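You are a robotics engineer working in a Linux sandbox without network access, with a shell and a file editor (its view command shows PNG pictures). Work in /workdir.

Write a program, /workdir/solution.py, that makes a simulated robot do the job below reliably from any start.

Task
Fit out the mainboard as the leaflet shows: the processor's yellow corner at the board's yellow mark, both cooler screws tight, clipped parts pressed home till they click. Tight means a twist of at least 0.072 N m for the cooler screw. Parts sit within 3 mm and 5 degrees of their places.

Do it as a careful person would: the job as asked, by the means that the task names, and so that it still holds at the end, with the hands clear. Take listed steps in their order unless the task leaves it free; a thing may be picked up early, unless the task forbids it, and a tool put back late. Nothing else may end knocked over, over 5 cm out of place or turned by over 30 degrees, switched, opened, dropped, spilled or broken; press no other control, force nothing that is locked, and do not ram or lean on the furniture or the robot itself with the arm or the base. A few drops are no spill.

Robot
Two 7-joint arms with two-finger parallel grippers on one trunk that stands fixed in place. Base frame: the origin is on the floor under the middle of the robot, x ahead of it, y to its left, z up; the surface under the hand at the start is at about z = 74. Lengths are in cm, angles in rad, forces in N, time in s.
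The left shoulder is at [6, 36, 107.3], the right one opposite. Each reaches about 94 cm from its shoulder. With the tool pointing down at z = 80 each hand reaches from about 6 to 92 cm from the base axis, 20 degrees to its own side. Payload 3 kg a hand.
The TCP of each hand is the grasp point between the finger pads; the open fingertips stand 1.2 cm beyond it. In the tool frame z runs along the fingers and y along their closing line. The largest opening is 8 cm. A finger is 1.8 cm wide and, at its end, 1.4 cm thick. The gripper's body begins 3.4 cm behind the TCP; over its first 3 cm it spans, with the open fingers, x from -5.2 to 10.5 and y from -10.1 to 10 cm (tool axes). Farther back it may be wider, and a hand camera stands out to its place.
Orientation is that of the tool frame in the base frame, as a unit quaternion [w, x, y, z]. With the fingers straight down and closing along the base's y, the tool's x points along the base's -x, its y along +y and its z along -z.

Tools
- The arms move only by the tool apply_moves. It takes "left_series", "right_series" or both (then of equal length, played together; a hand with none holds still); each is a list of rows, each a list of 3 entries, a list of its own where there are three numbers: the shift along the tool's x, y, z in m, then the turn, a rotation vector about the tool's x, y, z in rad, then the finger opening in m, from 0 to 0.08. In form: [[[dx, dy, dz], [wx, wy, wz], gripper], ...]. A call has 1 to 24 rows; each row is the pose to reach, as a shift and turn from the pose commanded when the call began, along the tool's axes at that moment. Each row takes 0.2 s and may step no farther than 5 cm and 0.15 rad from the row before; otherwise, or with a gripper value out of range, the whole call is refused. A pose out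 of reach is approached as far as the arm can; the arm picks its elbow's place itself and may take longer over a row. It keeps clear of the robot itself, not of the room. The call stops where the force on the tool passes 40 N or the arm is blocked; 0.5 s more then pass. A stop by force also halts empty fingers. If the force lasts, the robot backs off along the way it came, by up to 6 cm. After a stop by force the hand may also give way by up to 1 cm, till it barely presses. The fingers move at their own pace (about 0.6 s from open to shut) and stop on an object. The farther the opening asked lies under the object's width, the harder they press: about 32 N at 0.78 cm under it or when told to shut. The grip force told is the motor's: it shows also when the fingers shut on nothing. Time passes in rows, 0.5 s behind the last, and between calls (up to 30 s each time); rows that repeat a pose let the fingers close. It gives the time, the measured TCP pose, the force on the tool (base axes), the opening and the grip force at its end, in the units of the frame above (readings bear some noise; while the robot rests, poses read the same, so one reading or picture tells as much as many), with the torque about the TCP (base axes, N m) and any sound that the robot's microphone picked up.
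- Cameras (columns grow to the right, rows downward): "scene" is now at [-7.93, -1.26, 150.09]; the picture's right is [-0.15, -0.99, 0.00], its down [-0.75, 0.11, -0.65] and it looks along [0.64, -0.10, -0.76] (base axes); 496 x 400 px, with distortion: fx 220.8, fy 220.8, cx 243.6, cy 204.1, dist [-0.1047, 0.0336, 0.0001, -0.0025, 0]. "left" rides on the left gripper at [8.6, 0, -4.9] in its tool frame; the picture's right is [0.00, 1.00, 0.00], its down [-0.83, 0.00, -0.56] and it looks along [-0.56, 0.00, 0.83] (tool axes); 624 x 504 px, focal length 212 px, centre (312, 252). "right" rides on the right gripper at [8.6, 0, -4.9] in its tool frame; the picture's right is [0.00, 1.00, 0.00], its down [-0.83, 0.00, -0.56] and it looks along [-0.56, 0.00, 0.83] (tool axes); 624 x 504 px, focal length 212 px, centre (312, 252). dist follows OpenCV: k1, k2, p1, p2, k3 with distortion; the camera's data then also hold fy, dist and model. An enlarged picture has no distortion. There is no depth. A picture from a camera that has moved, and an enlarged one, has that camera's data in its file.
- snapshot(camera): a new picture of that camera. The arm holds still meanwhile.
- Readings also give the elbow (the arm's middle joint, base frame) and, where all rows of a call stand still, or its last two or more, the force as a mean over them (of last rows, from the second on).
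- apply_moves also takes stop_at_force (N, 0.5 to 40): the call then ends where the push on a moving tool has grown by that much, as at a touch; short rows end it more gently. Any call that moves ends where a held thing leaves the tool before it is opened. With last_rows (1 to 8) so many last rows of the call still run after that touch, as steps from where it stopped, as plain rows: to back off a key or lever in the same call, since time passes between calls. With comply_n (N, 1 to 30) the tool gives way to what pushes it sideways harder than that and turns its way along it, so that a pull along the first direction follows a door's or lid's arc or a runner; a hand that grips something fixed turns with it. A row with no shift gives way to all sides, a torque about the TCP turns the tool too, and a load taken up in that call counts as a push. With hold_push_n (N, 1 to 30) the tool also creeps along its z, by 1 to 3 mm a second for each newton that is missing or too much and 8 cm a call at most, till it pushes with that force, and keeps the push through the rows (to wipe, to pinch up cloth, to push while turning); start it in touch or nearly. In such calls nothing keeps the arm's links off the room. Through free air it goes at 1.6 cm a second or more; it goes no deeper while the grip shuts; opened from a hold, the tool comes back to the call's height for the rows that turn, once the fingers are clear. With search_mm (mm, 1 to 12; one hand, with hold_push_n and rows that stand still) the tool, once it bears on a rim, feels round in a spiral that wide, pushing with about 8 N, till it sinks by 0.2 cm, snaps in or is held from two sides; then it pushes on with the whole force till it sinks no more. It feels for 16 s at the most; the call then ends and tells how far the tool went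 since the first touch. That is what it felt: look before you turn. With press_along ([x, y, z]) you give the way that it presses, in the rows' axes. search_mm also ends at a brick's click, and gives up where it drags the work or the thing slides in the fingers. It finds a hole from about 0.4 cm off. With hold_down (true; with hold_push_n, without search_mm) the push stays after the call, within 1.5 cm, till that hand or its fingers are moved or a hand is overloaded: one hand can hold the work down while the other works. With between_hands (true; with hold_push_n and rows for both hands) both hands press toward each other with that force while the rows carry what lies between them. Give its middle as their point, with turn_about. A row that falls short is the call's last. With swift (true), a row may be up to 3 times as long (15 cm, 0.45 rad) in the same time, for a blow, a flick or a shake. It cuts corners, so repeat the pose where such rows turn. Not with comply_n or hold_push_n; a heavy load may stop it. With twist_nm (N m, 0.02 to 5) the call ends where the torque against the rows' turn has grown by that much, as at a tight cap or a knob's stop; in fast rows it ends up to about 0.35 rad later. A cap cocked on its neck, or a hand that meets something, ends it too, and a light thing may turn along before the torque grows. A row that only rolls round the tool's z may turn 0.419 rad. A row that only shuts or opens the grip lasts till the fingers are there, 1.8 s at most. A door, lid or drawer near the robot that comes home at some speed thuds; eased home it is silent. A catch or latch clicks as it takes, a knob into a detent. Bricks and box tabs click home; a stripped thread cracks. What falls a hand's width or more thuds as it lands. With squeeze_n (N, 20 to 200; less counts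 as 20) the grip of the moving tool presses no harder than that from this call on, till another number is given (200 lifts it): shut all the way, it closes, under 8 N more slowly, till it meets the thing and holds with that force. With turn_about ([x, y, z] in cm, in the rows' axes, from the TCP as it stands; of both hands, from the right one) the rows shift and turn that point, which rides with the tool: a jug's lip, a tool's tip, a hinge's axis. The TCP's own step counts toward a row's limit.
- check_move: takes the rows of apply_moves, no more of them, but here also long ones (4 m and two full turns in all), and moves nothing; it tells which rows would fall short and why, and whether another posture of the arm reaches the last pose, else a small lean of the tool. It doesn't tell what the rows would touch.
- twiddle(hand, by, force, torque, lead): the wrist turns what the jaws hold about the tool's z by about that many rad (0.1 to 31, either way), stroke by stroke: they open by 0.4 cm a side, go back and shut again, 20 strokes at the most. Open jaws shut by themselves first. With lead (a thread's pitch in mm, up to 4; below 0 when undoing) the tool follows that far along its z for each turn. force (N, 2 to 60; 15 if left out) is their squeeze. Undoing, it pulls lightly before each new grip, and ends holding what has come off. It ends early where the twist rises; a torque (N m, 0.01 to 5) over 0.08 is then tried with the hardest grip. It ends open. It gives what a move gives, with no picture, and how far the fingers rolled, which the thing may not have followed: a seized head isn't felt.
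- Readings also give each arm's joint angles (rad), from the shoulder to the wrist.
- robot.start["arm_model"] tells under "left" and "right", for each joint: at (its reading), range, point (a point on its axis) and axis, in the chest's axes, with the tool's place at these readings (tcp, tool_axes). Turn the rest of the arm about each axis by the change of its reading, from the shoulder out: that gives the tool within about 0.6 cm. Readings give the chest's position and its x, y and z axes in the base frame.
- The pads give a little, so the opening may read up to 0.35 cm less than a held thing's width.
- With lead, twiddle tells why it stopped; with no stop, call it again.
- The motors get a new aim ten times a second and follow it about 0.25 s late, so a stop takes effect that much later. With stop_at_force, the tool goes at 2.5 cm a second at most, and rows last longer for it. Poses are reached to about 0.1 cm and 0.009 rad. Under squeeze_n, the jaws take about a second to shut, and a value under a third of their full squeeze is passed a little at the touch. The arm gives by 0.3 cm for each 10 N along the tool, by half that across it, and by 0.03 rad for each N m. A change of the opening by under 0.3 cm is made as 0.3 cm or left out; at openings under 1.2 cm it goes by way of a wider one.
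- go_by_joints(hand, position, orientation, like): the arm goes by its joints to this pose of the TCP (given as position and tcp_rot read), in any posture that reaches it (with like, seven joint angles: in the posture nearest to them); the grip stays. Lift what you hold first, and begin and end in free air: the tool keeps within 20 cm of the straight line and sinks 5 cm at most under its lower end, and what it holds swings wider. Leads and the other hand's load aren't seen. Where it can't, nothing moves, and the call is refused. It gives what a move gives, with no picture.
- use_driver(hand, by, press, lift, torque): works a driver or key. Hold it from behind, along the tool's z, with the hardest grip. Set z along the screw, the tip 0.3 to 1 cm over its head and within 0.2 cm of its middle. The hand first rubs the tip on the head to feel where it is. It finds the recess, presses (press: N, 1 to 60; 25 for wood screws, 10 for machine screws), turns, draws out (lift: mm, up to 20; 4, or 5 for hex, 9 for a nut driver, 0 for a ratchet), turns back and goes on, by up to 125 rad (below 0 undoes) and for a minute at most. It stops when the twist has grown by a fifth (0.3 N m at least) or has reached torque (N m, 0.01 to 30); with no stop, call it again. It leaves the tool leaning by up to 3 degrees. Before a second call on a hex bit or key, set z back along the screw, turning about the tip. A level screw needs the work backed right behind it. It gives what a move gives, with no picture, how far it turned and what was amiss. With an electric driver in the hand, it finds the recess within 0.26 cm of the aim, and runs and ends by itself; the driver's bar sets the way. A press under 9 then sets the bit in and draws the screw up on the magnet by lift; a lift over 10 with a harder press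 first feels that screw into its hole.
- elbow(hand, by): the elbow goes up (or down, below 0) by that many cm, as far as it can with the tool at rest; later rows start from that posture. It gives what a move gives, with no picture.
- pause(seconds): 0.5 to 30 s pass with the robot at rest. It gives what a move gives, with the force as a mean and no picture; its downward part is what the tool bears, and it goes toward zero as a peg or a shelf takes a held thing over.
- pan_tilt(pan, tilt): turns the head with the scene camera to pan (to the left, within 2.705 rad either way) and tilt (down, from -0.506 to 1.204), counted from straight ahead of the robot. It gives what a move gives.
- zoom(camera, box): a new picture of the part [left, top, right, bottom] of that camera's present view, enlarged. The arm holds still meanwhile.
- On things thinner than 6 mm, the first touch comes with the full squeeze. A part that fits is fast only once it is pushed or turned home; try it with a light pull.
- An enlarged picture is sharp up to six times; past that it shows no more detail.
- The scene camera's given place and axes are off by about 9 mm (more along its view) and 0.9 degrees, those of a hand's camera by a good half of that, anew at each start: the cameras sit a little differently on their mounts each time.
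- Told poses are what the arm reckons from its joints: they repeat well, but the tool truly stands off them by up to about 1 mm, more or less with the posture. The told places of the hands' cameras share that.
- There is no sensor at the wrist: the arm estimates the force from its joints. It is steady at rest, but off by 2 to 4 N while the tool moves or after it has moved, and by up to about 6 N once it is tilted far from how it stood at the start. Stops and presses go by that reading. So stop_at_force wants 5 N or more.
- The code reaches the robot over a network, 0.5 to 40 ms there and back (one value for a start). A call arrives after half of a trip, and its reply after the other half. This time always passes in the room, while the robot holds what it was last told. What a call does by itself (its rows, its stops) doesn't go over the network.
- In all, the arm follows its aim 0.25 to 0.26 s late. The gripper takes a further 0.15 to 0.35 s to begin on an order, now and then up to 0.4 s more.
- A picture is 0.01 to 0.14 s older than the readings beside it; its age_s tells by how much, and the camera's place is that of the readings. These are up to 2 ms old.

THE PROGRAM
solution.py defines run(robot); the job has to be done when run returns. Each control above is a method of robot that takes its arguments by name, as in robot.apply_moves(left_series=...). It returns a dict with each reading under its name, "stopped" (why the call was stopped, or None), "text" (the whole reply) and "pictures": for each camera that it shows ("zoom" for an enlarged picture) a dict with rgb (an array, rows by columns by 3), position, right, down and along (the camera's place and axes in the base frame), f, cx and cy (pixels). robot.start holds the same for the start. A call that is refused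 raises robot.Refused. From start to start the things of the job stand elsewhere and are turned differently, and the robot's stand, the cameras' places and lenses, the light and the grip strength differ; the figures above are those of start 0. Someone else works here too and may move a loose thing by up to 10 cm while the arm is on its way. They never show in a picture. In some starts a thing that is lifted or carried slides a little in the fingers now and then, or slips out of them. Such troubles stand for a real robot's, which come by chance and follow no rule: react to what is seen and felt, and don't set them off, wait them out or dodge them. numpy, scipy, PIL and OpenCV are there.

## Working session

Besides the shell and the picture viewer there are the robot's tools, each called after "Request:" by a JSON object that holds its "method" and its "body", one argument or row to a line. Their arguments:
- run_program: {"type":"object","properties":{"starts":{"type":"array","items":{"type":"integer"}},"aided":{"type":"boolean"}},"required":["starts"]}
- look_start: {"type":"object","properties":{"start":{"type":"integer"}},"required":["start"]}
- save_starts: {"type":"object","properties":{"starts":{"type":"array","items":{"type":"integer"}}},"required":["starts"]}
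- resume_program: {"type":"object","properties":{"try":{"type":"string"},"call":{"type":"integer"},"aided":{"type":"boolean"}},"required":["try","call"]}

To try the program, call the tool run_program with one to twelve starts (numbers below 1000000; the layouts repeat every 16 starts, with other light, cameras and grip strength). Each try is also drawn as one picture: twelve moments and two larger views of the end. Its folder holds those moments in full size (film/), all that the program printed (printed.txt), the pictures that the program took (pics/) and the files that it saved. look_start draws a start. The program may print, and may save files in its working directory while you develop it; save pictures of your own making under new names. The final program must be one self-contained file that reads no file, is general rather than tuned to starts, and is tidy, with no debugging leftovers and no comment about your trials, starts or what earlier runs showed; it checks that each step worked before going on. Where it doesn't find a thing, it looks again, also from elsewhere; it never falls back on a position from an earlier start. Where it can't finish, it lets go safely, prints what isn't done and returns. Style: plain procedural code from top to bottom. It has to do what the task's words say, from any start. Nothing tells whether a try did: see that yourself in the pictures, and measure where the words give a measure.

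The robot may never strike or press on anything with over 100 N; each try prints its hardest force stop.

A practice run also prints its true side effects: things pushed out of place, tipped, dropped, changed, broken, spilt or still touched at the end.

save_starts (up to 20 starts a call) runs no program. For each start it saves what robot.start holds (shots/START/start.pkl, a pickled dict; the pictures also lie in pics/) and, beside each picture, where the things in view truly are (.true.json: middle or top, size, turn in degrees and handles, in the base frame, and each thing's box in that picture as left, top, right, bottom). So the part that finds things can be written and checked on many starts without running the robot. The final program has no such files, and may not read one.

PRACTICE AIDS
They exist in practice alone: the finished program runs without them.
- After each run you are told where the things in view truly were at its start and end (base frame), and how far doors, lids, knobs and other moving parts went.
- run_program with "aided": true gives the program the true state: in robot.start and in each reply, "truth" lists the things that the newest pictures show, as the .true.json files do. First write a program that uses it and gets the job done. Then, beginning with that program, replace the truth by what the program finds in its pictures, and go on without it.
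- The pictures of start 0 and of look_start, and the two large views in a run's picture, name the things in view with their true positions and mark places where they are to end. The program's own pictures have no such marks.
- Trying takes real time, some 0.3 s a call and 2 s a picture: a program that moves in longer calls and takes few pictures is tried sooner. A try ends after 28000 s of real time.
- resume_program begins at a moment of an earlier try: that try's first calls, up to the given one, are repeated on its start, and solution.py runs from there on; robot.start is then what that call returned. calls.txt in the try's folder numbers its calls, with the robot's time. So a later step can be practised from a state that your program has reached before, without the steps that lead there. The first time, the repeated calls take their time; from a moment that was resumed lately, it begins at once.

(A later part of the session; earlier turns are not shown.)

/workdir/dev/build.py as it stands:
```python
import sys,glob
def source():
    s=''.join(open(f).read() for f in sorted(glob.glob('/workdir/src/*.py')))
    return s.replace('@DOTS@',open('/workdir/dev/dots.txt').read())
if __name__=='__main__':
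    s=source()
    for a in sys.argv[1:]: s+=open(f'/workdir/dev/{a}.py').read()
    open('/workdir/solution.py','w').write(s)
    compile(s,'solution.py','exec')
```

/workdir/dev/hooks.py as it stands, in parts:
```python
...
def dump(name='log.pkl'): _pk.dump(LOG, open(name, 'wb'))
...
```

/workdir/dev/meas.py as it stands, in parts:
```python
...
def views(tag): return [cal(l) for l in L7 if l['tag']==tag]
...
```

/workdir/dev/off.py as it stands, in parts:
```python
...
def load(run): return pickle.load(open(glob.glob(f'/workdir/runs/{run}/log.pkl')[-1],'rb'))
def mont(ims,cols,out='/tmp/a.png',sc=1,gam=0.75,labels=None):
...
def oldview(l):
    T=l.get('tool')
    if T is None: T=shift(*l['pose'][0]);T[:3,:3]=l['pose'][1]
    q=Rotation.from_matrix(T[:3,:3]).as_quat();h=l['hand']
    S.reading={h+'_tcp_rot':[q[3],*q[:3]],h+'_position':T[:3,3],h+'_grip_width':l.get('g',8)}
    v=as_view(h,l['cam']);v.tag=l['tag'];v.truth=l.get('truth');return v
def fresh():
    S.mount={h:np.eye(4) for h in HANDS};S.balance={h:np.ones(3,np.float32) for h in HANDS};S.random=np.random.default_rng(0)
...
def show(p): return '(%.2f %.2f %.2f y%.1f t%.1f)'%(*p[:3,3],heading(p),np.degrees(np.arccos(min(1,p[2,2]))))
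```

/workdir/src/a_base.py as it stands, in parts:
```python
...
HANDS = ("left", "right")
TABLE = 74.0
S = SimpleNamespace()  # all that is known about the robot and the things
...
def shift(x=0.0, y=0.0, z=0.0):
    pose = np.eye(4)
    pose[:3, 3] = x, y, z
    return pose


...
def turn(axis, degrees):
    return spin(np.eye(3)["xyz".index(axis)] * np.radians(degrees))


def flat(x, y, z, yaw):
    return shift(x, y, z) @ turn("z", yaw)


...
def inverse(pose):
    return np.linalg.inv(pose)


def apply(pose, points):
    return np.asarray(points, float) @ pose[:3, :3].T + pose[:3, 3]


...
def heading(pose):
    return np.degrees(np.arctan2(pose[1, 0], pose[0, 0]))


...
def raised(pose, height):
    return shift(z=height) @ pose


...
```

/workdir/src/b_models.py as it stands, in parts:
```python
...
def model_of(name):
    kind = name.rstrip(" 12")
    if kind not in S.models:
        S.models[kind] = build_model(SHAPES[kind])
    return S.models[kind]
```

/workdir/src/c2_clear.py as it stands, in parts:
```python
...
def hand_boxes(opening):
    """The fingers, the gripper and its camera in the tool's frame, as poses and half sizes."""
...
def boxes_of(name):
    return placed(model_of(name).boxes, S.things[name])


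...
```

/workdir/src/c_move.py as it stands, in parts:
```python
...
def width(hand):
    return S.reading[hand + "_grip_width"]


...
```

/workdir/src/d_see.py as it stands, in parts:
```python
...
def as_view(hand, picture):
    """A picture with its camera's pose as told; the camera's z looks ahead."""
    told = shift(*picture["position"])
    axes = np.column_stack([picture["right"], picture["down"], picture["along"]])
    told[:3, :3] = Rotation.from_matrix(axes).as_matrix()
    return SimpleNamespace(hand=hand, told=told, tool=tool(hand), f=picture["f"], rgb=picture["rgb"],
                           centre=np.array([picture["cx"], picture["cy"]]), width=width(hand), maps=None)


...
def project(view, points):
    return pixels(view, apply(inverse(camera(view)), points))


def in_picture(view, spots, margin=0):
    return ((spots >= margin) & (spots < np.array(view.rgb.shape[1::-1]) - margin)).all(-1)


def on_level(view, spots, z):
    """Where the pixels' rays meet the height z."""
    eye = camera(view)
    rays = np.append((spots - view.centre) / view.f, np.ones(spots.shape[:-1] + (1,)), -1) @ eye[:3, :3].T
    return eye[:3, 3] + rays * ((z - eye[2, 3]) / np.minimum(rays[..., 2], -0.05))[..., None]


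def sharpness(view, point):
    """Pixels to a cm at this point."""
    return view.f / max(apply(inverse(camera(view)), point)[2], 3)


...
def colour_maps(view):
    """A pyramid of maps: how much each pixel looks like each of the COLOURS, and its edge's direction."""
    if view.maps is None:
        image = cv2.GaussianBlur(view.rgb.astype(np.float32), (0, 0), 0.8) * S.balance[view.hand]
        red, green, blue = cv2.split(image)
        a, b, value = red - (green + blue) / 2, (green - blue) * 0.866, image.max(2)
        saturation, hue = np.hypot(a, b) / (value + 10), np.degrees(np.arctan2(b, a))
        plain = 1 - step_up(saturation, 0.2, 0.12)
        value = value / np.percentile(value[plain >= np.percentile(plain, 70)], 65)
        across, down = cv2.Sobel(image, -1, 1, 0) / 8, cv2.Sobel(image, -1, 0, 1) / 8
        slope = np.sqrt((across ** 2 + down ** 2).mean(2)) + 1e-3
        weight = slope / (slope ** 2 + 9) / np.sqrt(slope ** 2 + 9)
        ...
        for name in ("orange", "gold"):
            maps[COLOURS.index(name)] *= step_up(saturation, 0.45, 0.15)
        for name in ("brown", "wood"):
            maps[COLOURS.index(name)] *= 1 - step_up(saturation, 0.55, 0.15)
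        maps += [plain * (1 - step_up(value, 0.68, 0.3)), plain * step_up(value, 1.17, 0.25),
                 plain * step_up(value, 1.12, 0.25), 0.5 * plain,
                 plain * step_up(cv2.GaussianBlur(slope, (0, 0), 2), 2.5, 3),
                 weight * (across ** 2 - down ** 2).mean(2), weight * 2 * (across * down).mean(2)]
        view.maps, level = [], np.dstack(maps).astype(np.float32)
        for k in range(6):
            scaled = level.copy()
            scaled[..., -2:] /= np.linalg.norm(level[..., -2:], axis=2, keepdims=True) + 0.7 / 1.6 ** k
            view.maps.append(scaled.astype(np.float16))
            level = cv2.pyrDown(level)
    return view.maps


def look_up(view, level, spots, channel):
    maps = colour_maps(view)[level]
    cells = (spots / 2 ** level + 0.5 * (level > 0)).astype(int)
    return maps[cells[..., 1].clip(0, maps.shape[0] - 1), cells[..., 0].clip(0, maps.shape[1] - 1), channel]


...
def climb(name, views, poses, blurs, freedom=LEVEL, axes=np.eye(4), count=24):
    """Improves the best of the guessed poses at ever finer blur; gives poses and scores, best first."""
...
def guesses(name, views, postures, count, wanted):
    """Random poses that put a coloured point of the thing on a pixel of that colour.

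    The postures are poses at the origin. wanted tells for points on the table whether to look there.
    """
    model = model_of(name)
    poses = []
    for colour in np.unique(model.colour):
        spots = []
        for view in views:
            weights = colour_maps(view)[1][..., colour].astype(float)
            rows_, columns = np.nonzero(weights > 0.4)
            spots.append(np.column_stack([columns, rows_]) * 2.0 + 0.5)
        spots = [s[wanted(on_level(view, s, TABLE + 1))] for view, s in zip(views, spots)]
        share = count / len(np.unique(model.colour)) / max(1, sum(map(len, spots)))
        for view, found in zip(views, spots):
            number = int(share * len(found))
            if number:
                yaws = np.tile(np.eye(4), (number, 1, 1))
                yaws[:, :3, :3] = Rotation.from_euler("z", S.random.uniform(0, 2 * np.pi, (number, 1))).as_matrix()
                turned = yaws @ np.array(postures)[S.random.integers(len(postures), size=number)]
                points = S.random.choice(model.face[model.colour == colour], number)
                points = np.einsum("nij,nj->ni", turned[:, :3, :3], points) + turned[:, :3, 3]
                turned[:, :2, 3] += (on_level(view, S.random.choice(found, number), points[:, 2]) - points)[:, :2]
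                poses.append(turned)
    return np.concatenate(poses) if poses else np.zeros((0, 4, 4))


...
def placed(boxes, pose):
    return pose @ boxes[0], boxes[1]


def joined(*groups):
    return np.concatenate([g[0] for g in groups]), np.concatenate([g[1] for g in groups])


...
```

```bash
cd /workdir && cat > src/f_find.py <<'EOF'

# ---------------------------------------------------------------- finding the things

UPRIGHT_CARD = shift(z=TABLE + 0.6)
POSTURES = {  # how each thing may rest, apart from its place and its turn about the vertical
    "board": [shift(z=TABLE + 1.6)],
    "leaflet": [shift(z=TABLE + 0.4) @ turn("y", 30)],
    "processor": [shift(z=TABLE + 1.5)],
    "driver": [shift(z=TABLE + 0.6)],
    "screw": [shift(z=TABLE + 0.19) @ turn("y", 75), shift(z=TABLE + 0.8), shift(z=TABLE + 1.4) @ turn("y", 180)],
    "memory": [UPRIGHT_CARD],
    "network card": [UPRIGHT_CARD],
    "video card": [UPRIGHT_CARD] + [shift(z=TABLE + 0.4 + 1.9 * np.sin(np.radians(abs(lean)))) @ turn("x", lean)
                                    for lean in (25, 50, 70, 90, 90, 90)],
}


def balance_white(views):
    """Takes the table for grey."""
    for hand in HANDS:
        colours = np.concatenate([view.rgb[::6, ::6].reshape(-1, 3) for view in views if view.hand == hand]) + 1.0
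        tint = np.median(colours / colours.mean(1, keepdims=True), 0)
        S.balance[hand] = (1 / tint).astype(np.float32)


def outlines(view, name):
    """The polygons that the thing's boxes cover in the picture."""
    signs = np.array([(x, y, z) for x in (-1, 1) for y in (-1, 1) for z in (-1, 1)])
    corners = [project(view, apply(pose, signs * (half + 0.15))) for pose, half in zip(*boxes_of(name))]
    return [cv2.convexHull(spots.clip(-5000, 5000).astype(np.int32)) for spots in corners]


def blanked(views, names):
    """Copies of the views in whose maps the named things are wiped out."""
    copies = []
    for view in views:
        mask = np.zeros(view.rgb.shape[:2], np.uint8)
        for polygon in [polygon for name in names for polygon in outlines(view, name)]:
            cv2.fillConvexPoly(mask, polygon, 1)
        copies.append(SimpleNamespace(**{**vars(view), "maps": None, "blank": mask}))
    return copies


def search(name, views, near=None, within_=0.0):
    """Looks for a thing all over the pictures, or near a point. Gives poses and scores, best first."""
    def wanted(points):
        return np.ones(len(points), bool) if near is None else np.hypot(*(points - near)[:, :2].T) < within_

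    model = model_of(name)
    poses = guesses(name, views, POSTURES.get(name.rstrip(" 12"), [shift(z=TABLE)]), 6000, wanted)
    if not len(poses):
        return poses, []
    finest = max(0.8 / max(sharpness(view, poses[:, :3, 3].mean(0)) for view in views), 0.012 * model.radius)
    return climb(name, views, poses, np.geomspace(max(0.14 * model.radius, finest), finest, 4))
EOF
python3 - <<'EOF'
import re
s=open('/workdir/src/d_see.py').read()
s=s.replace("width=width(hand), maps=None)","width=width(hand), maps=None, blank=0)")
s=s.replace("view.maps, level = [], np.dstack(maps).astype(np.float32)","view.maps, level = [], np.dstack([m * (1 - view.blank) for m in maps]).astype(np.float32)")
open('/workdir/src/d_see.py','w').write(s)
EOF
cat > dev/t4.py <<'EOF'
exec(open('/workdir/dev/off.py').read())
TN={'board':'bare mainboard','processor':'processor','frame':'socket frame','cooler':'processor cooler','tall sink':'tall regulator heat sink','low sink':'low regulator heat sink','chipset sink':'chipset heat sink','drive sink':'drive heat sink','screw':'cooler screw','fan':'cooler fan','memory':'memory stick','video card':'video card','network card':'network card','rest':'processor rest'}
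def survey_of(s):
    L=load(f'01[01]_start{112+s}');V=[oldview(l) for l in L];fresh();balance_white(V);S.things={}
    T={}
    for l in L:
        for t in l['truth']: T[(t['name'],tuple(t['centre']))]=t
    return V,list(T.values())
def err(name,p,T):
    c=apply(p,model_of(name).middle);ts=[t for t in T if t['name']==TN.get(name.rstrip(' 12'))]
    if not ts: return show(p)
    t=min(ts,key=lambda t:np.linalg.norm(c-t['centre']))
    return 'd%.1f y%.0f'%(np.linalg.norm(c-t['centre']),(heading(p)-t['yaw']+180)%360-180)
if __name__=='__main__':
  for s in map(int,sys.argv[2:]):
    V,T=survey_of(s)
    for name in sys.argv[1].split(','):
        t=time.time();P,sc=search(name,V)
        print(s,name,'%.1fs'%(time.time()-t),' | '.join('%.2f %s'%(c,err(name,p,T)) for p,c in zip(P[:3],sc)))
EOF
python3 dev/t4.py "board,leaflet,holder,stand,driver,block,rest,frame,low sink,tall sink,drive sink,chipset sink,fan,cooler,memory,network card,video card" 0 5
```

```text
0 board 2.7s 1.08 d0.6 y-0 | 0.90 d46.7 y99 | 0.88 d53.2 y-86
0 leaflet 0.8s 1.14 (76.15 -17.55 74.40 y0.3 t30.0) | 1.03 (93.76 -18.20 74.40 y174.4 t30.0) | 0.97 (93.41 -18.93 74.40 y-159.7 t30.0)
0 holder 0.9s 0.92 (101.77 -10.52 74.00 y-3.4 t0.0) | 0.91 (99.08 -9.70 74.00 y-177.1 t0.0) | 0.91 (100.62 -12.29 74.00 y5.5 t0.0)
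0 stand 0.6s 1.36 (82.89 -51.70 74.00 y-81.9 t0.0) | 1.25 (82.97 -51.69 74.00 y98.2 t0.0) | 0.81 (83.89 -58.61 74.00 y-82.3 t0.0)
0 driver 0.6s 1.02 (83.54 -55.99 74.60 y-79.6 t0.0) | 0.83 (83.81 -56.44 74.60 y79.5 t0.0) | 0.83 (83.36 -56.00 74.60 y-106.9 t0.0)
0 block 0.6s 1.46 (60.71 4.09 74.00 y179.9 t0.0) | 1.41 (60.70 4.13 74.00 y-0.3 t0.0) | 1.27 (92.16 -66.89 74.00 y136.0 t0.0)
0 rest 0.5s 1.07 d96.3 y-76 | 1.05 d96.1 y11 | 1.05 d95.5 y91
0 frame 0.7s 1.36 d0.5 y-179 | 1.36 d0.5 y88 | 1.36 d0.5 y-0
0 low sink 1.3s 1.04 d0.4 y1 | 1.04 d0.6 y-177 | 1.02 d0.4 y-178
0 tall sink 0.8s 1.25 d0.5 y-179 | 1.22 d0.4 y4 | 1.11 d84.2 y152
0 drive sink 1.3s 1.08 d0.6 y0 | 1.06 d0.4 y180 | 1.03 d0.9 y-0
0 chipset sink 0.6s 1.36 d0.5 y178 | 1.35 d0.5 y-1
0 fan 0.7s 0.93 d0.7 y179 | 0.93 d0.6 y90 | 0.91 d0.6 y-1
0 cooler 1.4s 0.98 d0.8 y-1 | 0.94 d0.7 y-180 | 0.91 d49.4 y39
0 memory 0.7s 1.21 d0.4 y-0 | 1.15 d0.4 y-0 | 0.92 d0.6 y179
0 network card 0.7s 0.92 d115.8 y131 | 0.86 d27.3 y-176 | 0.86 d27.6 y-5
0 video card 0.7s 1.38 d0.3 y-0 | 1.17 d94.3 y-68 | 1.14 d62.7 y-68
5 board 1.8s 1.05 d0.5 y-0 | 0.85 d42.6 y-91 | 0.85 d50.1 y-4
5 leaflet 0.8s 1.07 (82.48 -10.78 74.40 y1.2 t30.0) | 0.95 (93.40 -6.11 74.40 y-179.5 t30.0) | 0.95 (91.47 -15.32 74.40 y-172.8 t30.0)
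5 holder 0.8s 0.75 (91.96 -6.92 74.00 y178.1 t0.0) | 0.75 (91.51 -19.87 74.00 y1.6 t0.0) | 0.75 (91.43 -7.71 74.00 y0.0 t0.0)
5 stand 0.5s 1.28 (80.07 -47.18 74.00 y-85.2 t0.0) | 1.23 (80.06 -47.17 74.00 y95.4 t0.0) | 1.12 (80.29 -47.10 74.00 y93.0 t0.0)
5 driver 0.5s 1.19 (80.50 -51.35 74.60 y-83.8 t0.0) | 1.06 (80.58 -52.38 74.60 y-141.7 t0.0) | 1.04 (81.04 -51.91 74.60 y73.3 t0.0)
5 block 0.4s 1.47 (55.43 7.44 74.00 y19.2 t0.0) | 1.46 (55.51 7.46 74.00 y-160.5 t0.0) | 1.25 (93.91 -68.79 74.00 y-50.4 t0.0)
5 rest 0.4s 1.15 (98.92 -70.61 74.00 y-2.6 t0.0) | 1.14 (93.97 -67.29 74.00 y39.7 t0.0) | 1.14 (94.92 -68.46 74.00 y130.2 t0.0)
5 frame 0.6s 1.49 d0.4 y-0 | 1.48 d0.4 y90 | 1.47 d0.4 y-90
5 low sink 0.5s 0.99 d0.4 y-0 | 0.96 d0.3 y-176 | 0.94 d0.6 y0
5 tall sink 0.5s 1.30 d0.3 y0 | 1.28 d0.3 y-180 | 1.09 d74.4 y-15
5 drive sink 0.6s 1.02 d0.2 y180 | 1.02 d0.4 y0 | 0.94 d1.1 y3
5 chipset sink 0.4s 1.20 d0.3 y-179 | 1.16 d0.3 y1
5 fan 0.8s 1.12 d0.3 y0 | 1.11 d0.3 y-179 | 1.11 d0.3 y-90
5 cooler 0.8s 0.99 d0.4 y-1 | 0.96 d0.4 y-175 | 0.86 d19.8 y110
5 memory 0.5s 1.13 d0.8 y0 | 1.11 d0.9 y1 | 0.94 d1.4 y1
5 network card 0.5s 0.94 d96.6 y-177 | 0.90 d38.7 y109 | 0.75 d28.5 y13
5 video card 0.6s 1.21 d92.7 y14 | 1.19 d99.6 y14 | 1.18 d53.5 y14
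```

```bash
cd /workdir && cat > dev/t5.py <<'EOF'
exec(open('/workdir/dev/t4.py').read().split("if __name__")[0])
for s in map(int,sys.argv[1:]):
    V,T=survey_of(s);out=[];t=time.time()
    for name in "board,leaflet,stand,driver,memory 1,memory 2,block,rest,frame,low sink,tall sink,drive sink,chipset sink,fan,video card,network card,cooler".split(','):
        W=blanked(V,S.things)
        P,sc=search(name,W)
        S.things[name]=P[0]
        far=[c for p,c in zip(P,sc) if np.linalg.norm(apply(p,model_of(name).middle)-apply(P[0],model_of(name).middle))>3]
        out.append('%s %.2f/%.2f %s'%(name,sc[0],far[0] if far else 0,err(name,P[0],T)))
    print(s,'%.0fs'%(time.time()-t),'; '.join(out))
    pickle.dump(S.things,open(f'/tmp/things{s}.pkl','wb'))
EOF
(python3 dev/t5.py 0 1 2 3 4 5 6 7 > /tmp/o1 &  python3 dev/t5.py 8 9 10 11 12 13 14 15 > /tmp/o2; wait); cat /tmp/o1 /tmp/o2 | sed -E 's/ 74\.[0-9]+ / /g; s/ t[0-9.]+\)/)/g'
```

```text
0 39s board 1.08/0.90 d0.6 y-0; leaflet 1.15/0.94 (94.17 -17.68 y-176.4); stand 1.36/0.80 (82.89 -51.73 y-81.9); driver 0.76/0.00 (83.71 -56.25 y96.8); memory 1 1.21/1.14 d0.4 y-0; memory 2 1.16/0.91 d0.4 y-0; block 1.46/0.00 (60.71 4.09 y-179.9); rest 1.01/0.00 d0.5 y-0; frame 1.37/0.00 d0.5 y90; low sink 1.04/0.00 d0.4 y1; tall sink 1.24/0.00 d0.5 y180; drive sink 1.08/0.00 d0.7 y1; chipset sink 1.35/0.00 d0.5 y-1; fan 0.94/0.00 d0.7 y179; video card 1.38/1.21 d0.4 y0; network card 0.98/0.86 d60.7 y-143; cooler 0.97/0.86 d0.6 y-1
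1 33s board 1.05/0.86 d0.8 y0; leaflet 0.99/0.87 (82.88 -5.39 y0.0); stand 1.31/0.00 (78.39 -40.83 y-88.4); driver 0.95/0.88 (82.02 -45.97 y73.5); memory 1 1.09/1.07 d0.2 y0; memory 2 1.06/0.92 d0.3 y0; block 1.30/0.96 (61.21 19.54 y179.2); rest 0.95/0.00 d0.8 y-0; frame 1.46/0.00 d0.8 y-179; low sink 0.94/0.00 d0.8 y-0; tall sink 1.23/0.00 d1.1 y-3; drive sink 1.10/0.00 d0.6 y-0; chipset sink 1.15/0.00 d0.9 y-180; fan 0.84/0.00 d1.1 y-0; video card 1.24/1.23 d65.4 y-128; network card 0.86/0.84 d36.0 y4; cooler 0.94/0.63 d0.8 y179
2 31s board 1.15/0.00 d0.4 y-0; leaflet 1.13/0.88 (71.79 -3.21 y-1.4); stand 1.09/0.65 (70.60 -49.22 y-52.0); driver 0.60/0.44 (74.94 -54.42 y42.9); memory 1 1.03/1.03 d0.4 y0; memory 2 1.03/0.83 d0.4 y-0; block 1.34/0.00 (50.06 9.40 y180.0); rest 0.97/0.00 (37.98 10.80 y-1.0); frame 1.57/0.00 d0.4 y-90; low sink 0.94/0.00 d0.2 y-2; tall sink 1.23/0.00 d0.5 y-1; drive sink 1.27/0.00 d0.5 y-179; chipset sink 1.22/0.00 d0.5 y-180; fan 0.98/0.00 d0.5 y90; video card 1.15/1.12 d0.4 y1; network card 0.93/0.82 d49.4 y-152; cooler 1.05/0.00 d0.4 y-2
3 33s board 1.03/0.00 d0.9 y-1; leaflet 1.21/0.98 (79.37 -16.88 y-1.8); stand 1.25/0.94 (73.45 -54.98 y-85.6); driver 0.45/0.45 (31.71 -26.33 y-104.8); memory 1 1.00/0.98 d1.3 y-1; memory 2 0.98/0.97 d47.2 y-107; block 1.37/0.00 (55.16 5.23 y-0.0); rest 0.93/0.00 (42.17 8.89 y-100.4); frame 1.18/0.00 d0.7 y89; low sink 1.09/0.00 d0.6 y2; tall sink 1.32/0.00 d0.7 y179; drive sink 0.84/0.00 d1.3 y178; chipset sink 1.35/0.00 d1.0 y-0; fan 0.79/0.00 d0.4 y1; video card 1.27/0.00 d1.0 y-1; network card 0.99/0.94 d57.6 y-149; cooler 1.01/0.61 d0.6 y4
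4 36s board 1.06/0.86 d0.5 y0; leaflet 1.08/0.89 (78.98 -6.23 y-0.1); stand 1.28/1.01 (73.71 -53.88 y-106.6); driver 0.50/0.45 (41.36 2.54 y177.3); memory 1 0.92/0.92 d36.1 y160; memory 2 0.92/0.78 d0.5 y0; block 1.10/0.87 (83.61 -70.80 y130.9); rest 0.59/0.57 d11.6 y174; frame 1.20/0.00 d0.4 y-1; low sink 0.92/0.00 d0.4 y-3; tall sink 1.13/0.00 d0.4 y-179; drive sink 0.93/0.00 d0.3 y-1; chipset sink 1.20/0.00 d0.5 y177; fan 0.78/0.00 d0.7 y2; video card 1.09/1.08 d72.7 y1; network card 0.95/0.93 d99.1 y-19; cooler 1.15/0.74 d0.6 y180
5 33s board 1.05/0.85 d0.5 y-0; leaflet 1.11/0.96 (82.82 -10.18 y1.1); stand 1.28/0.00 (80.08 -47.14 y-84.7); driver 0.92/0.00 (81.90 -53.90 y-137.3); memory 1 1.13/1.11 d0.8 y0; memory 2 1.11/0.83 d0.9 y1; block 1.47/0.00 (55.42 7.45 y19.5); rest 1.02/0.00 (44.93 7.28 y-81.4); frame 1.48/0.00 d0.4 y-0; low sink 0.99/0.00 d0.4 y-0; tall sink 1.30/0.00 d0.3 y0; drive sink 1.02/0.00 d0.3 y-180; chipset sink 1.21/0.00 d0.3 y-179; fan 1.13/0.00 d0.3 y1; video card 1.15/1.14 d27.6 y-166; network card 0.97/0.00 d29.8 y17; cooler 1.00/0.00 d0.4 y0
6 36s board 1.05/0.00 d1.0 y-0; leaflet 1.12/0.90 (74.86 -9.31 y-10.0); stand 1.13/0.82 (71.13 -46.65 y-94.9); driver 0.87/0.67 (73.12 -53.33 y39.1); memory 1 1.12/1.11 d0.3 y0; memory 2 1.10/0.80 d0.2 y0; block 1.40/0.71 (49.76 10.14 y-0.5); rest 0.94/0.00 (47.98 18.91 y5.5); frame 1.49/0.00 d0.9 y-90; low sink 1.18/0.00 d0.7 y180; tall sink 1.16/0.00 d0.9 y180; drive sink 1.03/0.00 d0.6 y-179; chipset sink 1.27/0.00 d0.8 y-3; fan 1.18/0.00 d0.8 y180; video card 1.31/1.22 d0.5 y1; network card 0.91/0.84 d53.9 y-139; cooler 1.17/0.00 d0.7 y179
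7 38s board 1.02/0.80 d0.7 y0; leaflet 1.17/0.87 (76.05 -13.16 y-0.6); stand 1.22/0.99 (67.50 -57.39 y-85.0); driver 0.41/0.37 (50.23 4.38 y-88.8); memory 1 0.95/0.79 d0.5 y-1; memory 2 0.78/0.75 d0.4 y-1; block 0.66/0.63 (78.55 -71.66 y133.2); rest 0.99/0.00 (35.68 4.37 y176.6); frame 1.38/0.00 d0.2 y-1; low sink 0.94/0.00 d0.8 y179; tall sink 1.29/0.00 d0.3 y0; drive sink 0.99/0.00 d0.5 y-1; chipset sink 1.26/0.00 d0.4 y179; fan 0.83/0.00 d0.3 y-1; video card 1.21/1.16 d50.4 y37; network card 0.88/0.76 d117.8 y132; cooler 1.17/0.00 d0.2 y0
8 38s board 1.14/0.89 d0.1 y0; leaflet 0.99/0.92 (95.96 -3.26 y170.7); stand 1.23/0.00 (75.55 -48.21 y-96.6); driver 0.73/0.00 (76.94 -54.07 y-139.2); memory 1 1.12/1.12 d0.6 y-0; memory 2 1.11/0.90 d0.6 y-1; block 1.44/0.00 (60.35 14.60 y0.8); rest 1.01/0.00 d0.2 y91; frame 1.43/0.00 d0.2 y-180; low sink 0.93/0.00 d0.4 y179; tall sink 1.27/0.00 d0.2 y178; drive sink 1.23/0.00 d0.2 y-1; chipset sink 1.30/0.00 d0.1 y-179; fan 1.02/0.00 d0.2 y-180; video card 1.20/1.17 d0.2 y0; network card 1.00/0.93 d48.5 y-131; cooler 1.11/0.79 d0.3 y179
9 34s board 1.09/0.00 d0.6 y-1; leaflet 1.16/0.88 (95.87 2.34 y-170.9); stand 1.27/0.00 (92.25 -40.77 y-90.1); driver 0.52/0.50 (39.55 51.39 y-109.2); memory 1 0.87/0.84 d0.5 y-0; memory 2 0.84/0.75 d0.6 y-1; block 1.40/0.00 (69.89 19.92 y-0.0); rest 0.98/0.00 d0.6 y1; frame 1.10/0.00 d0.7 y-91; low sink 1.06/0.00 d0.5 y180; tall sink 1.22/0.00 d0.6 y0; drive sink 1.04/0.00 d0.6 y-179; chipset sink 1.26/0.00 d0.6 y-0; fan 0.89/0.00 d0.4 y90; video card 1.34/1.05 d0.5 y0; network card 0.92/0.00 d45.8 y34; cooler 0.88/0.65 d0.4 y-2
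10 30s board 1.00/0.00 d0.2 y-0; leaflet 1.18/1.04 (75.83 -16.05 y-8.1); stand 1.19/0.93 (72.97 -54.40 y-100.4); driver 0.50/0.43 (29.12 -26.16 y-97.5); memory 1 0.92/0.86 d0.5 y0; memory 2 0.86/0.79 d0.2 y0; block 1.33/1.12 (50.20 4.90 y-0.1); rest 1.17/0.00 (83.88 -70.85 y43.7); frame 1.15/0.00 d0.3 y-178; low sink 1.37/0.00 d0.5 y0; tall sink 1.18/0.00 d0.6 y-2; drive sink 0.91/0.52 d0.4 y-178; chipset sink 1.12/0.00 d0.4 y-1; fan 0.85/0.00 d0.4 y-1; video card 1.36/1.23 d0.5 y-0; network card 0.98/0.81 d53.3 y-138; cooler 0.93/0.00 d0.4 y-177
11 35s board 1.13/0.76 d0.4 y-0; leaflet 0.89/0.84 (52.50 -26.65 y-179.9); stand 1.31/0.81 (91.06 -39.16 y-94.7); driver 0.53/0.53 (39.08 -53.92 y93.4); memory 1 1.09/1.07 d0.3 y-0; memory 2 1.08/0.75 d0.5 y-0; block 1.37/0.00 (70.65 14.92 y-179.8); rest 0.96/0.00 (57.78 15.86 y-56.4); frame 1.41/0.00 d0.3 y-1; low sink 1.27/0.00 d0.3 y-1; tall sink 1.32/0.00 d0.4 y180; drive sink 1.04/0.00 d0.4 y-1; chipset sink 1.27/0.00 d0.3 y-177; fan 1.09/1.07 d0.3 y90; video card 1.25/1.03 d0.3 y0; network card 0.94/0.90 d95.4 y163; cooler 0.92/0.86 d26.9 y156
12 34s board 1.05/0.91 d0.5 y0; leaflet 1.00/0.94 (83.07 -13.13 y1.9); stand 1.23/0.00 (86.19 -50.27 y-84.8); driver 0.46/0.46 (35.27 50.22 y-131.0); memory 1 0.98/0.98 d0.5 y-0; memory 2 0.98/0.92 d0.4 y-0; block 1.51/1.30 (60.15 4.94 y-180.0); rest 1.16/0.00 d90.6 y108; frame 1.49/0.00 d0.5 y-0; low sink 1.03/0.00 d0.6 y-179; tall sink 1.25/0.00 d0.4 y1; drive sink 1.01/0.00 d0.5 y179; chipset sink 1.36/0.00 d0.5 y180; fan 0.99/0.00 d0.5 y-91; video card 1.23/1.21 d0.6 y0; network card 0.96/0.89 d56.6 y-135; cooler 1.06/0.00 d0.5 y0
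13 35s board 1.03/0.00 d0.6 y-0; leaflet 0.99/0.94 (51.75 -11.82 y-177.1); stand 1.31/0.00 (88.69 -46.44 y-91.1); driver 0.53/0.51 (37.18 18.38 y74.1); memory 1 1.13/0.91 d0.4 y1; memory 2 0.91/0.75 d0.4 y1; block 1.44/1.01 (65.95 9.77 y-179.9); rest 1.05/1.00 d82.2 y144; frame 1.46/0.00 d0.7 y-0; low sink 1.10/0.00 d0.6 y0; tall sink 1.23/0.00 d0.7 y-0; drive sink 1.08/0.00 d0.8 y180; chipset sink 1.21/0.00 d0.7 y0; fan 1.23/0.00 d0.7 y-90; video card 1.30/1.17 d0.6 y0; network card 0.97/0.87 d32.5 y17; cooler 0.89/0.88 d40.2 y-35
14 36s board 1.11/0.88 d0.6 y0; leaflet 1.00/0.96 (96.01 -3.14 y178.3); stand 1.31/0.85 (87.18 -43.97 y-68.3); driver 0.56/0.51 (38.16 49.55 y-138.0); memory 1 1.08/0.95 d1.4 y0; memory 2 0.95/0.62 d1.3 y0; block 1.46/0.00 (65.87 14.25 y-179.7); rest 1.00/0.00 d0.6 y90; frame 1.50/0.00 d0.6 y91; low sink 1.26/0.00 d0.7 y-180; tall sink 1.31/0.00 d0.6 y1; drive sink 1.05/0.00 d0.5 y-178; chipset sink 1.24/0.00 d0.5 y1; fan 1.16/0.00 d0.6 y0; video card 1.16/1.12 d32.7 y168; network card 0.86/0.00 d37.6 y7; cooler 0.81/0.81 d0.3 y-178
15 39s board 1.00/0.83 d0.8 y-0; leaflet 1.21/1.14 (91.56 -15.14 y-170.9); stand 1.45/0.00 (91.29 -51.42 y-77.1); driver 0.54/0.51 (36.98 18.19 y74.6); memory 1 1.08/1.01 d0.5 y1; memory 2 1.00/0.74 d0.6 y1; block 1.24/0.00 (64.95 4.26 y-179.6); rest 0.80/0.00 d0.3 y-180; frame 0.94/0.00 d1.0 y-0; low sink 0.94/0.00 d0.7 y-176; tall sink 1.03/0.00 d0.6 y0; drive sink 0.93/0.00 d0.3 y1; chipset sink 1.28/0.00 d0.4 y-1; fan 0.75/0.00 d0.7 y89; video card 1.21/1.14 d69.4 y-19; network card 0.96/0.90 d34.1 y16; cooler 0.99/0.58 d0.6 y-175
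```

```bash
cd /workdir && python3 - <<'EOF'
s=open('/workdir/src/d_see.py').read()
s=s.replace("width=width(hand), maps=None, blank=0)","width=width(hand), maps=[],\n                           open=np.ones(picture[\"rgb\"].shape[:2], np.uint8))")
s=s.replace("    if view.maps is None:\n","    if not view.maps:\n")
s=s.replace("view.maps, level = [], np.dstack([m * (1 - view.blank) for m in maps]).astype(np.float32)","level = np.dstack(maps).astype(np.float32)")
s=s.replace('''def look_up(view, level, spots, channel):
    maps = colour_maps(view)[level]
    cells = (spots / 2 ** level + 0.5 * (level > 0)).astype(int)
    return maps[cells[..., 1].clip(0, maps.shape[0] - 1), cells[..., 0].clip(0, maps.shape[1] - 1), channel]
''','''def cells(image, spots):
    spots = spots.astype(int)
    return spots[..., 1].clip(0, image.shape[0] - 1), spots[..., 0].clip(0, image.shape[1] - 1)


def look_up(view, level, spots, channel):
    maps = colour_maps(view)[level]
    return maps[(*cells(maps, spots / 2 ** level + 0.5 * (level > 0)), channel)] * view.open[cells(view.open, spots)]
''')
s=s.replace("weights = colour_maps(view)[1][..., colour].astype(float)","weights = colour_maps(view)[1][..., colour] * view.open[::2, ::2]")
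open('/workdir/src/d_see.py','w').write(s)
EOF
cat > src/f_find.py <<'EOF'

# ---------------------------------------------------------------- finding the things

UPRIGHT_CARD = shift(z=TABLE + 0.6)
POSTURES = {  # how each thing may rest, apart from its place and its turn about the vertical
    "board": [shift(z=TABLE + 1.6)],
    "leaflet": [shift(z=TABLE + 0.4) @ turn("y", 30)],
    "processor": [shift(z=TABLE + 1.5)],
    "driver": [shift(z=TABLE + 0.6)],
    "screw": [shift(z=TABLE + 0.17) @ turn("y", 75)],
    "memory": [UPRIGHT_CARD],
    "network card": [UPRIGHT_CARD],
    "video card": [UPRIGHT_CARD] + [shift(z=TABLE + 0.4 + 1.9 * np.sin(np.radians(abs(lean)))) @ turn("x", lean)
                                    for lean in (25, 50, 70, 90, 90, 90)],
}
IN_HOLDER = {"memory 1": flat(-1, -10.4, 0.6, -90), "memory 2": flat(-1, -6, 0.6, -90),
             "network card": shift(-1.4, 0.64, 0.6), "video card": shift(-2.4, 8.66, 0.6)}
IN_STAND = shift(4.15, 0, 0.6)


def middle_of(name):
    return apply(S.things[name], model_of(name).middle)


def balance_white(views):
    """Takes the table for grey."""
    for hand in HANDS:
        colours = np.concatenate([view.rgb[::6, ::6].reshape(-1, 3) for view in views if view.hand == hand]) + 1.0
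        S.balance[hand] = (1 / np.median(colours / colours.mean(1, keepdims=True), 0)).astype(np.float32)


def table_edge(views):
    """The x at which the table begins."""
    xs = np.arange(15, 60, 0.25)
    points = np.stack(np.broadcast_arrays(xs[:, None], np.arange(-55, 56, 2), TABLE), -1)
    rises = []
    for view in views:
        near, far = (project(view, points + [dx, 0, 0]) for dx in (-1.5, 1.5))
        grey = np.log(view.rgb.mean(2) + 5)
        rise = grey[cells(grey, far)] - grey[cells(grey, near)]
        rises.append(np.where(in_picture(view, near) & in_picture(view, far), rise.clip(-0.3, 0.3), np.nan))
    rises = np.hstack(rises)
    return xs[(np.nansum(rises, 1) / (np.isfinite(rises).sum(1) + 10)).argmax()]


def blanked(views, names):
    """The views with the floor, the fingers and the named things wiped out."""
    signs = np.array([(x, y, z) for x in (-1, 1) for y in (-1, 1) for z in (-1, 1)])
    copies = []
    for view in views:
        spots = np.stack(np.meshgrid(*map(np.arange, view.rgb.shape[1::-1])), -1)[::4, ::4]
        mask = (on_level(view, spots, TABLE)[..., 0] > S.table_edge - 1).astype(np.uint8)
        mask = cv2.resize(mask, view.rgb.shape[1::-1])
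        fingers = tuple(part[:6] for part in placed(hand_boxes(view.width), view.tool))
        for pose, half in zip(*joined(fingers, *map(boxes_of, names))):
            corners = project(view, apply(pose, signs * (half + 0.15))).clip(-5000, 5000)
            cv2.fillConvexPoly(mask, cv2.convexHull(corners.astype(np.int32)), 0)
        copies.append(SimpleNamespace(**{**vars(view), "open": mask}))
    return copies


def blurs_for(name, views, point, coarsest):
    finest = max(0.8 / max(sharpness(view, point) for view in views), 0.012 * model_of(name).radius)
    return np.geomspace(max(coarsest, finest), finest, 4)


def search(name, views, near=(60, 0), within_=100.0, count=24):
    """Looks for a thing near a point. Gives poses and scores, best first."""
    def wanted(points):
        return np.hypot(*(points[:, :2] - near[:2]).T) < within_

    model = model_of(name)
    poses = guesses(name, views, POSTURES.get(name.rstrip(" 12"), [shift(z=TABLE)]), 6000, wanted)
    if name == "leaflet":
        poses = poses[poses[:, 1, 1] > 0.7]  # it faces the robot
    if not len(poses):
        return poses, np.zeros(0)
    blurs = blurs_for(name, views, poses[:, :3, 3].mean(0), 0.14 * model.radius)
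    return climb(name, views, poses, blurs, count=count)


def take_stock(views):
    """Gives every thing that is not yet fitted the place where it is most likely in these views."""
    for name in ("leaflet", "stand", "memory 1", "memory 2", "video card", "block", "rest", "frame", "low sink",
                 "tall sink", "drive sink", "chipset sink", "fan", "cooler", "screw 1", "screw 2"):
        if name not in S.things:
            region = (middle_of("holder"), 30) if name == "video card" else ()
            poses, scores = search(name, blanked(views, S.things), *region)
            print(name, np.round(scores[:3], 2))
            if len(poses):
                S.things[name] = poses[0]
        if name == "stand":
            S.things.setdefault("driver", S.things[name] @ IN_STAND)
        if name == "rest":
            S.things.setdefault("processor", raised(S.things[name], 1.5))
        if name == "memory 2" and "holder" not in S.things:
            poses = np.array([S.things[stick] @ inverse(IN_HOLDER[place]) for stick in ("memory 1", "memory 2")
                              for place in ("memory 1", "memory 2")])
            S.holder = climb("holder", views, poses, [0.3, 0.15])[0][0]
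EOF
cat > dev/t5.py <<'EOF'
exec(open('/workdir/dev/t4.py').read().split("if __name__")[0])
for s in map(int,sys.argv[1:]):
    V,T=survey_of(s);out=[];t=time.time();S.table_edge=table_edge(V);out.append('edge %.1f'%S.table_edge)
    for name in "board,stand,memory 1,memory 2,leaflet,video card,block,rest,frame,low sink,tall sink,drive sink,chipset sink,fan,cooler,screw 1,screw 2".split(','):
        W=blanked(V,[n for n in S.things if n!='holder' or name!='video card'])
        P,sc=search(name,W,*((middle_of('holder'),25) if name=='video card' else ()))
        S.things[name]=P[0]
        if name=='stand': S.things['driver']=P[0]@IN_STAND
        if name=='memory 2':
            poses = np.array([S.things[stick] @ inverse(IN_HOLDER[place]) for stick in ("memory 1", "memory 2") for place in ("memory 1", "memory 2")])
            a,b=climb("holder", V, poses, [0.3, 0.15]);S.things['holder']=a[0];out.append('holder %s %s'%(b[:3],show(a[0])));S.things['network card']=a[0]@IN_HOLDER['network card'];out.append('net '+err('network card',S.things['network card'],T))
        far=[c for p,c in zip(P,sc) if np.linalg.norm(apply(p,model_of(name).middle)-apply(P[0],model_of(name).middle))>3]
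        e=err(name,P[0],T)
        if name in ('leaflet','screw 1','screw 2','video card','cooler','block') or (e[0]=='d' and float(e[1:].split()[0])>1.3): out.append('%s %.2f/%.2f %s'%(name,sc[0],far[0] if far else 0,e))
    print(s,'%.0fs'%(time.time()-t),'; '.join(out))
    pickle.dump(S.things,open(f'/tmp/things{s}.pkl','wb'))
EOF
(python3 dev/t5.py 0 1 2 3 4 5 6 7 > /tmp/o1 &  python3 dev/t5.py 8 9 10 11 12 13 14 15 > /tmp/o2; wait); cat /tmp/o1 /tmp/o2 | sed -E 's/ 74\.[0-9]+ / /g; s/ t[0-9.]+\)/)/g'
```

```text
0 26s edge 37.8; holder [0.661 0.391 0.39 ] (59.17 -43.00 y-81.2); net d0.5 y-0; leaflet 1.14/0.97 (76.17 -17.46 y-0.2); video card 1.38/0.00 d0.4 y0; block 1.46/0.00 (60.71 4.09 y179.9); cooler 0.96/0.00 d0.7 y0; screw 1 1.23/1.18 d0.4 y-175; screw 2 1.18/1.16 d0.5 y-175
1 20s edge 38.2; holder [1.005 0.822 0.812] (57.56 -24.93 y-90.3); net d0.5 y-0; leaflet 0.98/0.81 (82.88 -5.21 y-0.3); video card 1.12/0.00 d0.5 y-0; block 1.30/0.00 (61.13 19.53 y179.0); cooler 0.92/0.00 d1.0 y179; screw 1 1.14/1.14 d0.8 y49; screw 2 1.17/1.15 d89.5 y112
2 19s edge 28.5; holder [0.786 0.584 0.516] (46.04 -37.94 y-74.2); net d0.4 y-1; leaflet 1.14/0.73 (71.71 -3.02 y0.3); video card 1.15/0.00 d0.4 y1; block 1.35/0.00 (50.05 9.39 y-180.0); cooler 1.04/0.00 d0.4 y-1; screw 1 1.16/1.12 d0.3 y14; screw 2 1.18/1.12 d29.7 y6
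3 20s edge 32.8; memory 1 1.02/0.97 d1.4 y0; holder [0.765 0.499 0.101] (51.41 -44.44 y-75.8); net d1.3 y0; memory 2 0.99/0.98 d1.6 y180; leaflet 1.20/1.08 (79.36 -17.74 y-2.2); video card 1.28/0.00 d1.0 y-1; block 1.37/0.70 (55.18 5.20 y-0.7); cooler 1.02/0.00 d0.8 y0; screw 1 1.13/1.10 d0.9 y176; screw 2 1.12/1.09 d53.8 y176
4 23s edge 33.2; holder [0.755 0.493 0.201] (51.45 -43.48 y-70.7); net d0.6 y-1; memory 2 0.93/0.78 d35.5 y160; leaflet 1.08/0.89 (79.07 -6.17 y-0.2); video card 1.00/0.00 d0.6 y6; block 1.38/0.00 (54.77 4.65 y0.7); cooler 1.15/0.00 d0.6 y-179; screw 1 1.13/1.10 d63.6 y32; screw 2 1.10/0.00 d0.4 y-10
5 19s edge 37.5; holder [0.581 0.407 0.362] (56.83 -38.67 y-104.6); net d0.9 y0; leaflet 1.08/0.59 (82.43 -10.41 y1.2); video card 1.11/0.00 d0.7 y-0; block 1.47/0.00 (55.45 7.45 y19.2); cooler 1.00/0.00 d0.5 y1; screw 1 1.14/1.13 d54.1 y102; screw 2 1.12/1.09 d0.3 y-174
6 20s edge 28.8; holder [0.561 0.381 0.378] (51.58 -40.12 y-86.9); net d0.3 y0; leaflet 1.12/0.93 (74.91 -9.32 y-9.8); video card 1.29/0.00 d0.5 y1; block 1.40/0.00 (49.80 10.15 y-0.2); cooler 1.16/0.00 d0.7 y-179; screw 1 1.12/1.09 d46.7 y-167; screw 2 1.09/1.06 d0.9 y-177
7 18s edge 27.8; holder [0.595 0.464 0.243] (45.39 -44.45 y-89.7); net d0.2 y-1; memory 2 0.85/0.80 d43.5 y-84; leaflet 1.14/1.01 (75.86 -13.34 y0.2); video card 1.12/0.00 d0.4 y178; block 1.36/0.00 (50.03 4.22 y0.1); cooler 1.17/0.00 d0.2 y1; screw 1 1.14/1.14 d43.7 y-131; screw 2 1.14/1.10 d54.9 y-128
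8 26s edge 37.5; holder [1.013 0.82  0.68 ] (56.59 -31.02 y-93.5); net d0.7 y-1; leaflet 0.90/0.88 (84.64 -1.19 y-2.6); video card 1.20/0.00 d0.2 y-0; block 1.44/0.00 (60.37 14.59 y0.9); cooler 1.11/0.00 d0.3 y0; screw 1 1.21/1.19 d0.1 y177; screw 2 1.19/1.16 d0.1 y-174
9 23s edge 47.8; holder [0.72  0.687 0.642] (73.38 -29.74 y-104.3); net d0.4 y-0; leaflet 0.89/0.75 (48.37 39.23 y-0.4); video card 1.34/0.00 d0.5 y0; block 1.05/0.00 (69.91 19.94 y-0.4); rest 0.30/0.27 d33.6 y-159; fan 0.85/0.77 d50.8 y-131; cooler 0.90/0.88 d31.5 y89; screw 1 1.19/1.15 d30.0 y61; screw 2 1.19/1.16 d22.5 y124
10 18s edge 28.8; memory 1 0.94/0.93 d41.2 y-97; holder [0.501 0.283 0.249] (45.18 -43.23 y-87.3); net d0.6 y-0; leaflet 1.10/1.01 (75.97 -16.31 y-7.2); video card 1.34/0.00 d0.4 y-0; block 1.33/0.00 (50.13 4.87 y-0.4); cooler 0.93/0.00 d0.4 y-177; screw 1 1.11/1.10 d0.4 y-174; screw 2 1.08/1.04 d54.8 y64
11 23s edge 50.2; holder [0.952 0.876 0.74 ] (71.93 -31.91 y-93.3); net d0.3 y-0; leaflet 1.02/0.62 (90.04 -3.36 y8.9); video card 1.25/0.00 d0.3 y0; block 1.37/0.00 (70.60 14.94 y-179.9); cooler 0.86/0.00 d0.4 y-179; screw 1 1.19/1.14 d0.5 y-178; screw 2 1.14/0.00 d0.3 y177
12 19s edge 37.8; holder [0.686 0.512 0.356] (57.64 -40.27 y-90.2); net d0.6 y-0; memory 2 1.04/0.97 d41.1 y-86; leaflet 0.94/0.88 (83.04 -12.92 y-1.3); video card 1.23/0.00 d0.6 y-0; block 1.51/0.00 (60.16 4.97 y179.7); cooler 1.06/0.00 d0.5 y180; screw 1 1.18/1.16 d0.4 y180; screw 2 1.13/1.12 d69.9 y-52
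13 22s edge 43.8; holder [0.879 0.736 0.69 ] (60.84 -36.54 y-87.6); net d0.5 y0; leaflet 0.79/0.78 (44.57 32.09 y-0.1); video card 1.30/0.00 d0.6 y0; block 0.92/0.00 (65.98 9.68 y-0.0); chipset sink 0.26/0.25 d45.5 y28; fan 0.98/0.91 d71.9 y71; cooler 0.85/0.80 d35.9 y-45; screw 1 1.22/1.18 d46.3 y143; screw 2 1.25/1.18 d56.4 y149
14 20s edge 43.8; memory 1 1.08/0.95 d1.4 y0; holder [0.829 0.722 0.721] (62.04 -31.86 y-76.3); net d1.3 y1; leaflet 0.83/0.80 (44.27 35.97 y0.1); video card 1.07/0.00 d0.4 y1; block 0.98/0.00 (65.83 14.24 y-0.3); frame 0.54/0.00 d48.9 y-70; tall sink 0.30/0.00 d66.0 y48; fan 0.74/0.70 d44.2 y50; cooler 0.89/0.00 d46.9 y103; screw 1 1.20/1.19 d23.3 y-80; screw 2 1.26/1.24 d21.8 y-161
15 19s edge 42.2; holder [0.746 0.592 0.577] (67.18 -43.53 y-89.2); net d0.5 y-0; leaflet 0.81/0.76 (43.57 33.66 y0.6); video card 1.15/0.00 d0.8 y-0; block 1.05/0.00 (65.05 4.24 y-179.6); low sink 0.19/0.18 d49.1 y-95; tall sink 0.35/0.34 d71.8 y-65; fan 0.88/0.00 d38.7 y-91; cooler 0.92/0.87 d0.6 y178; screw 1 1.22/1.22 d64.5 y-81; screw 2 1.17/1.15 d39.2 y101
```

```bash
cd /workdir && python3 -c "
exec(open('/workdir/dev/off.py').read())
L=load('007_start0')
print([l['tag'] for l in L])
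V=[l for l in L if any(k in l['tag'] for k in ('cpu','proc','screw'))]
mont([l['cam']['rgb'] for l in V][:6],3,sc=.8,labels=[l['tag'] for l in V])
"
```

```text
['board', 'boardz', 'boardz', 'boardz', 'boardz', 'board', 'boardz', 'boardz', 'boardz', 'boardz', 'board', 'boardz', 'boardz', 'boardz', 'boardz', 'board', 'boardz', 'boardz', 'boardz', 'boardz', 'cpu', 'frame', 'cooler', 'tall', 'low', 'chip', 'drive', 'fan', 'screw', 'block', 'cpu', 'frame', 'cooler', 'tall', 'low', 'chip', 'drive', 'fan', 'screw', 'block', 'cpu', 'frame', 'cooler', 'tall', 'low', 'chip', 'drive', 'fan', 'screw', 'block', 'board', 'board', 'board', 'mem', 'net', 'video', 'holder', 'mem', 'net', 'video', 'holder', 'mem', 'net', 'video', 'holder']
```

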